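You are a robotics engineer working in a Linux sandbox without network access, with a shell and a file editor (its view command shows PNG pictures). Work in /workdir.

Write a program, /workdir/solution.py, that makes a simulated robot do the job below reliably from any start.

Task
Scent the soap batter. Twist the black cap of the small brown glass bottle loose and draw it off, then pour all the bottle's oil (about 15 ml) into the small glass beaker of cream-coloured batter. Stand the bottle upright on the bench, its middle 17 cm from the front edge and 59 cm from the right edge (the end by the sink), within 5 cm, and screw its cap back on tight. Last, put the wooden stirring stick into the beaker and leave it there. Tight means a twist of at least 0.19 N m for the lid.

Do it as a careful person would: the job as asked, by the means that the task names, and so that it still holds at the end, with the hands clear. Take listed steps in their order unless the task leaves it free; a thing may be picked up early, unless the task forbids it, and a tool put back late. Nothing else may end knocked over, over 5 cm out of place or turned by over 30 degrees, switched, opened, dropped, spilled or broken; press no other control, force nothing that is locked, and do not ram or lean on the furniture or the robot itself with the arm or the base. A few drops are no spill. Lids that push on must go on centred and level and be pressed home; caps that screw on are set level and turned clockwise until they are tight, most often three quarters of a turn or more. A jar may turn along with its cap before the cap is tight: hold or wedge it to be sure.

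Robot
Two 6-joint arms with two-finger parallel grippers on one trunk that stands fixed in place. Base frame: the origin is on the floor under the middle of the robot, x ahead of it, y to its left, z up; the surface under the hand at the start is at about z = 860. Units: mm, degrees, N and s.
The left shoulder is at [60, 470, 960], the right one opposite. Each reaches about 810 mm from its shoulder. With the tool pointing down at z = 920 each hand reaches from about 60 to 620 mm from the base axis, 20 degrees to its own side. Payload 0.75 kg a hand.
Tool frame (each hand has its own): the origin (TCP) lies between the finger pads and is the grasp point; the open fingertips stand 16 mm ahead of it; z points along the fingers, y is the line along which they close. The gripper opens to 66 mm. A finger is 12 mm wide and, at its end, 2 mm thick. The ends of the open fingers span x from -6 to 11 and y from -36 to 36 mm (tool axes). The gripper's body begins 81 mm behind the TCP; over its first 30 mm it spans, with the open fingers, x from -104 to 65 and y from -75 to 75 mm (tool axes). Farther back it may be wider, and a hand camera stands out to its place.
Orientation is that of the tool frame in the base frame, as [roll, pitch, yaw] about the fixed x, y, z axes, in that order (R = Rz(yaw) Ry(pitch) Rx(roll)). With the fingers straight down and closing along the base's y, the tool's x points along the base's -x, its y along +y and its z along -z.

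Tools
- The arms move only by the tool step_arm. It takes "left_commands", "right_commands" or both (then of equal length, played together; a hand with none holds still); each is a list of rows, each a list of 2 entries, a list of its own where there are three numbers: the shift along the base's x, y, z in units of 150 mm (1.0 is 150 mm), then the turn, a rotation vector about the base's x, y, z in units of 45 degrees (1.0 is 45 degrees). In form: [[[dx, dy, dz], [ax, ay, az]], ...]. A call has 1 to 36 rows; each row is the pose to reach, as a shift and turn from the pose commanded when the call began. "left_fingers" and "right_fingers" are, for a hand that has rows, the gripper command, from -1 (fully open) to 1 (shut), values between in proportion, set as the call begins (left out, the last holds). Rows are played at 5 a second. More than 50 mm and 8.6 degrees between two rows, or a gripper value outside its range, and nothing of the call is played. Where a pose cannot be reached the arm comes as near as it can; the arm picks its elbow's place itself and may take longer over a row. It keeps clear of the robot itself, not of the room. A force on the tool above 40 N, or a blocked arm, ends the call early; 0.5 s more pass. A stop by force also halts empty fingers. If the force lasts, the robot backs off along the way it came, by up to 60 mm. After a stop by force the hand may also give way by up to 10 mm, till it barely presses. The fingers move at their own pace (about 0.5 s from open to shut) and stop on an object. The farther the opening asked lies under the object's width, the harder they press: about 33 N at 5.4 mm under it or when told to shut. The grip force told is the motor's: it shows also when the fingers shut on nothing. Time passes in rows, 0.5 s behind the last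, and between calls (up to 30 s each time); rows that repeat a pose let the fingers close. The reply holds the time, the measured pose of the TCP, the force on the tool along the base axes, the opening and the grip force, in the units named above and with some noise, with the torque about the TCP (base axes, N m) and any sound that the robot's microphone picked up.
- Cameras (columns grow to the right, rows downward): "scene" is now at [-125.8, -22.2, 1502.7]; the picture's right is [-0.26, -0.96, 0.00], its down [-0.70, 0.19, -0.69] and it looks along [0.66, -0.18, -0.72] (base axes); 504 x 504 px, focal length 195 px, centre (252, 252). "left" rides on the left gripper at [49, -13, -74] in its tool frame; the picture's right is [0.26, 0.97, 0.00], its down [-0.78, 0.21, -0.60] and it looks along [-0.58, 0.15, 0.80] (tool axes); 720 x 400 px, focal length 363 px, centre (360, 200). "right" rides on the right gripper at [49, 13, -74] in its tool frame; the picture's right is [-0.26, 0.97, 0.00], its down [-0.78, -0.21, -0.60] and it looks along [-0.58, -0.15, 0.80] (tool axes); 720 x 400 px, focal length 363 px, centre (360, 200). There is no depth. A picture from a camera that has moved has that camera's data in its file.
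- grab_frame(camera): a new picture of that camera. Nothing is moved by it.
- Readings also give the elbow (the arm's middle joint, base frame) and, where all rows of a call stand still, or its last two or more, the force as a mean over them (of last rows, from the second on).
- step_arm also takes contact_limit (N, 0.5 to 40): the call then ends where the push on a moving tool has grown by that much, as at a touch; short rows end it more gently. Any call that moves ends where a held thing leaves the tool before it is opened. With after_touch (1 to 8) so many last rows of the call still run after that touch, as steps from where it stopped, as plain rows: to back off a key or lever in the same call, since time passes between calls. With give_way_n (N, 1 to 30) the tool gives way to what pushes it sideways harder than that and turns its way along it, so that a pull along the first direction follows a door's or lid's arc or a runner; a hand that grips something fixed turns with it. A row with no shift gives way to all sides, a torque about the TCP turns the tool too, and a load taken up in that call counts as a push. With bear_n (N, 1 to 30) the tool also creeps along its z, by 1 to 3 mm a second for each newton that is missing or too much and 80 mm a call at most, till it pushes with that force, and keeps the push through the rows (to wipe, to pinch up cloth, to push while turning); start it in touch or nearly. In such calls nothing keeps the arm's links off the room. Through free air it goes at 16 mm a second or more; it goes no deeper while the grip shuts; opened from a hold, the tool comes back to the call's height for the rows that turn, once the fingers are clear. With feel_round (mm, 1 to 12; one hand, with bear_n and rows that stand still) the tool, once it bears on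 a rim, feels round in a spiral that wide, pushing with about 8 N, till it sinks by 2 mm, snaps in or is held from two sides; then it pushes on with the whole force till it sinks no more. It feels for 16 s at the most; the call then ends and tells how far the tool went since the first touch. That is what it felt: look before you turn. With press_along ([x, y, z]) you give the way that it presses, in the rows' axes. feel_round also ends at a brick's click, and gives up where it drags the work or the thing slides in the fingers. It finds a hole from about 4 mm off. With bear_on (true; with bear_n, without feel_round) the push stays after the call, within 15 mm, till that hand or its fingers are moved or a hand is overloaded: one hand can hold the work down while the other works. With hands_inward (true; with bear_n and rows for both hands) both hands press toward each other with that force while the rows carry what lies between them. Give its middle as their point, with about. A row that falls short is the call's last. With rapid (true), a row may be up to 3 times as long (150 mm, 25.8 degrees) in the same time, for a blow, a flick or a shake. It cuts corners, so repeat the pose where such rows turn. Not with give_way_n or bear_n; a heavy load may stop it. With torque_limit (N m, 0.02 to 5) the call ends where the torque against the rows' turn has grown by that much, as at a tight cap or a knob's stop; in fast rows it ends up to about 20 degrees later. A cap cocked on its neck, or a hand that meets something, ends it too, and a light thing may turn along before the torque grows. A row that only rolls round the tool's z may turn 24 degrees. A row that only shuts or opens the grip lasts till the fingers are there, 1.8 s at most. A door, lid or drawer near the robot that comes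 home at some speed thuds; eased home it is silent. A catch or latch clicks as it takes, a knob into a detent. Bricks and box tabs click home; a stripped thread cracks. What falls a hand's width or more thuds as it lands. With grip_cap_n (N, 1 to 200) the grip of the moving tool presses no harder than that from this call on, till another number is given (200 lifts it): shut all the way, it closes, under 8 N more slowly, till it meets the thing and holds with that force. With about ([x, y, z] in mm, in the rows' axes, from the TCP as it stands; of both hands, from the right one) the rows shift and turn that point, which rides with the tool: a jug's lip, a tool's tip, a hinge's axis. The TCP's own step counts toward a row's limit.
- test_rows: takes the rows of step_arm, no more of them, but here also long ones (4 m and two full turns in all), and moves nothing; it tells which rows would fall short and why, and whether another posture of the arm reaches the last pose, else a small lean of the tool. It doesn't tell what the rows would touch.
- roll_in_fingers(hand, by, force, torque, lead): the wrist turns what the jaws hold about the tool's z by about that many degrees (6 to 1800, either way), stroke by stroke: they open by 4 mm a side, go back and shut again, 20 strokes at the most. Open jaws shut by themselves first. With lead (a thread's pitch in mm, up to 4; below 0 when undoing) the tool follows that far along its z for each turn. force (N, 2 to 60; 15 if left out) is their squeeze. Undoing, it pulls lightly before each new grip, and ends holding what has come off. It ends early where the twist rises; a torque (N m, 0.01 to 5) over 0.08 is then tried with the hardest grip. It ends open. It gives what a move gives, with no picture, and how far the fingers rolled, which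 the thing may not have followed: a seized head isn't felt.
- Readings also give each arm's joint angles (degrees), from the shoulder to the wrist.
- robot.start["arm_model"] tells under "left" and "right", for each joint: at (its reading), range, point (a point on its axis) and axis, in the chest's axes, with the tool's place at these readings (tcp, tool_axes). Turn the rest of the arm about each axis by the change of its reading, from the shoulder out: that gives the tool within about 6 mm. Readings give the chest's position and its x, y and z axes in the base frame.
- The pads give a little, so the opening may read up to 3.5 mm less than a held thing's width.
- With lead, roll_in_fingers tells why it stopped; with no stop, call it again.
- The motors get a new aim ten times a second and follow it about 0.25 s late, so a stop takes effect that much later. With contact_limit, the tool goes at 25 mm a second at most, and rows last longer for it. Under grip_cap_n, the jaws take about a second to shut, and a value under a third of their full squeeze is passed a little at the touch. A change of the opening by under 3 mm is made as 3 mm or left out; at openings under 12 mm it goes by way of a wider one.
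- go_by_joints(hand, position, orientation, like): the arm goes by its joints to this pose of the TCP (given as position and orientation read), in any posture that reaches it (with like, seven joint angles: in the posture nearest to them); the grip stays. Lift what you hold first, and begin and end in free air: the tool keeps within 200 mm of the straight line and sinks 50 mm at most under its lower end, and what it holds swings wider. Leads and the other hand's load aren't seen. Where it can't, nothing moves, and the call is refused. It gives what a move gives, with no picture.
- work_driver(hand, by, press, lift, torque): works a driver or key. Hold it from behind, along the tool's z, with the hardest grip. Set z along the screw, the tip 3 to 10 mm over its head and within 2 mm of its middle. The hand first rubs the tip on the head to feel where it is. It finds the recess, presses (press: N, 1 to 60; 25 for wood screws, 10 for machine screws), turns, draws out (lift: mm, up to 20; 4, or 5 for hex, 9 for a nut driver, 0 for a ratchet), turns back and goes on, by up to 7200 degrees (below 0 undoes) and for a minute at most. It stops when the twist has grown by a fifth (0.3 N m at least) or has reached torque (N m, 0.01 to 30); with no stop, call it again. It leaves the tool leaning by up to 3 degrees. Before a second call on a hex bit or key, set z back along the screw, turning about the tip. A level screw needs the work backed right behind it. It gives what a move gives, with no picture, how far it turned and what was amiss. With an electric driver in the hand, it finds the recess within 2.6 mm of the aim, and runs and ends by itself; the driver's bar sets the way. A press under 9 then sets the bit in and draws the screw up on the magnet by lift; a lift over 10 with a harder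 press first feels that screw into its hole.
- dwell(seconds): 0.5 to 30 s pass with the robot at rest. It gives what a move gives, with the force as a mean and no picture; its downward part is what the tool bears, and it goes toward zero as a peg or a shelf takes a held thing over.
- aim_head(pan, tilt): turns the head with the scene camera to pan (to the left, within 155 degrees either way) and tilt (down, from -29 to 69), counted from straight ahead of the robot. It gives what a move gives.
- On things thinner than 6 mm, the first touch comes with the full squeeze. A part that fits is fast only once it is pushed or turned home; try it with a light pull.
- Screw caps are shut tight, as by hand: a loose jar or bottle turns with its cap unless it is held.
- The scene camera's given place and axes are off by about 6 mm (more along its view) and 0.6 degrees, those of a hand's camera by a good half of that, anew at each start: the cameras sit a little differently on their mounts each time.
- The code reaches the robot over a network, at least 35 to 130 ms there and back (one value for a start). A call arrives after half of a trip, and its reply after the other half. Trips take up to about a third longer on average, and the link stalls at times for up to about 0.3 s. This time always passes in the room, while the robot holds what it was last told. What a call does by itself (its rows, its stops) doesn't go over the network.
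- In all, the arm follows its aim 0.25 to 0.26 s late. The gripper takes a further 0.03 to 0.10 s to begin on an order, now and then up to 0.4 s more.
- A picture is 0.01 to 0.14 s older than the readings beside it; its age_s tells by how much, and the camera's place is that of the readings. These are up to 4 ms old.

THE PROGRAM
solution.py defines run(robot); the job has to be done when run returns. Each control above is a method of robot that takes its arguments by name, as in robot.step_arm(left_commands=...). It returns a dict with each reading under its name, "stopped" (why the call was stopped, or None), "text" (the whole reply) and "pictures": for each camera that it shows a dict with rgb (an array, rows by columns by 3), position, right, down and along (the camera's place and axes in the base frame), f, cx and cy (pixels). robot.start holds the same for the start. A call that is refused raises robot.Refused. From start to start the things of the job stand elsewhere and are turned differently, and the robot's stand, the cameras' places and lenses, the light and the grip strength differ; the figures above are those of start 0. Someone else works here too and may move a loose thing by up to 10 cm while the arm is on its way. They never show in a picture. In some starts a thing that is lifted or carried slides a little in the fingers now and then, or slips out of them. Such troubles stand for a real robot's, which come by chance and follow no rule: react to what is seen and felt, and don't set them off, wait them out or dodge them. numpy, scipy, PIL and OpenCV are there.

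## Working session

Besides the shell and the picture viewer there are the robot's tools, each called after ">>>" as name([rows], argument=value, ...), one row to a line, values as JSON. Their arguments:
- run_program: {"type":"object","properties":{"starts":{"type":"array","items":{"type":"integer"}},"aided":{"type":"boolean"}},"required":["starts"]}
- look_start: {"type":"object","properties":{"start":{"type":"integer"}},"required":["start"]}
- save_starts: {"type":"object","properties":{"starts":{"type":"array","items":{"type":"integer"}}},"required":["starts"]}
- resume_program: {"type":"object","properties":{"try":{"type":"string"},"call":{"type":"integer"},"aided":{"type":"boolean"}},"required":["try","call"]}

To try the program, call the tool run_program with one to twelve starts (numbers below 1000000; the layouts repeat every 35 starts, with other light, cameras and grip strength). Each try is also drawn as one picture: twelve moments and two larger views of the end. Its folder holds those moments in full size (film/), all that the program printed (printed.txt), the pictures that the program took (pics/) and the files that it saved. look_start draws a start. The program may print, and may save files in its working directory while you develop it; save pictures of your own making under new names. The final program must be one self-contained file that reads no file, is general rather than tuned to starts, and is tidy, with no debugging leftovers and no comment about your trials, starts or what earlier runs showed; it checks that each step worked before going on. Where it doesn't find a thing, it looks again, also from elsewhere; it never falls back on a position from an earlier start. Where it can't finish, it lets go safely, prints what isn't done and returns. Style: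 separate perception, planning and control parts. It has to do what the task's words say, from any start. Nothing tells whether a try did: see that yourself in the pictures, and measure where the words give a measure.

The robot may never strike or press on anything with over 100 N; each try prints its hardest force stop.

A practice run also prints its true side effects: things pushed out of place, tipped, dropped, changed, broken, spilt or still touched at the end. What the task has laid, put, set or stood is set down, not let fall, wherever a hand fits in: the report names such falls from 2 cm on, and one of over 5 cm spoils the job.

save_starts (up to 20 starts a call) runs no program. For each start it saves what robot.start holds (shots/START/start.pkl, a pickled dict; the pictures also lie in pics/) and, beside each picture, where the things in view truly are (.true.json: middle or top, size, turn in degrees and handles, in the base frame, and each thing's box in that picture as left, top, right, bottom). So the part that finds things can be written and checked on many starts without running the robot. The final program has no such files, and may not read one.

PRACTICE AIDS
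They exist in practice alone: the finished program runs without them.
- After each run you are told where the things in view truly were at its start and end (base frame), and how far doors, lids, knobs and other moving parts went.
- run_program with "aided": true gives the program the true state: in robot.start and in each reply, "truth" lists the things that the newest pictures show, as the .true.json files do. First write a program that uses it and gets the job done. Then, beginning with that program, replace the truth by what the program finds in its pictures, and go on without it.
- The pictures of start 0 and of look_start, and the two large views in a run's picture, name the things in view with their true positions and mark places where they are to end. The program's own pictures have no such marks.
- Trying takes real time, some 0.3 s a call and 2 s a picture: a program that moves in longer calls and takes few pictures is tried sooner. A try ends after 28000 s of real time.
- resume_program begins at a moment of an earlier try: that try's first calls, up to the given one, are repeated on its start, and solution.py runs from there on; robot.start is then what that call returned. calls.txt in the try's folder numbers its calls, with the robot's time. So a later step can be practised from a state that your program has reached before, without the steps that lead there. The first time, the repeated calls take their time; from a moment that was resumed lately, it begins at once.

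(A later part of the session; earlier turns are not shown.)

View /workdir/v/a.png

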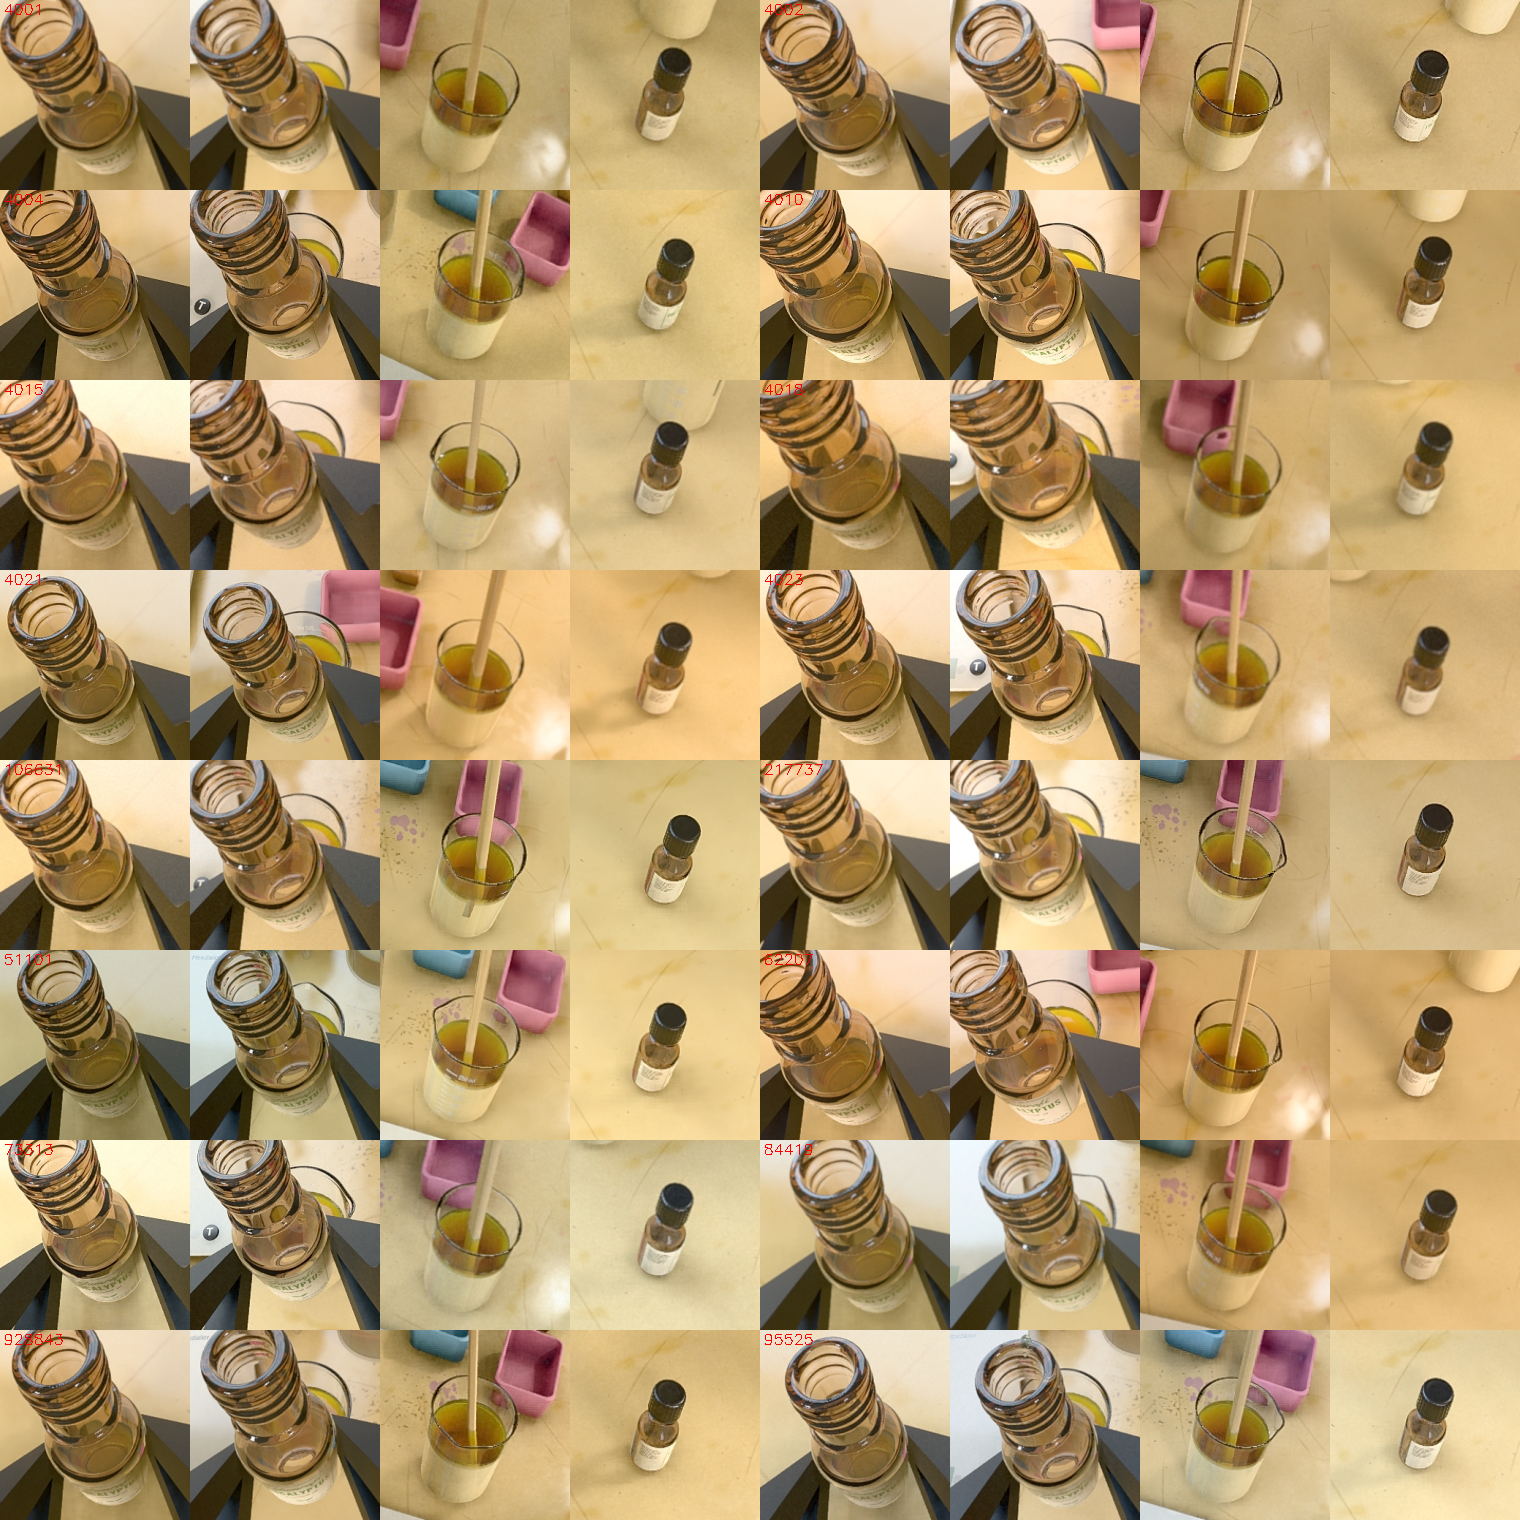

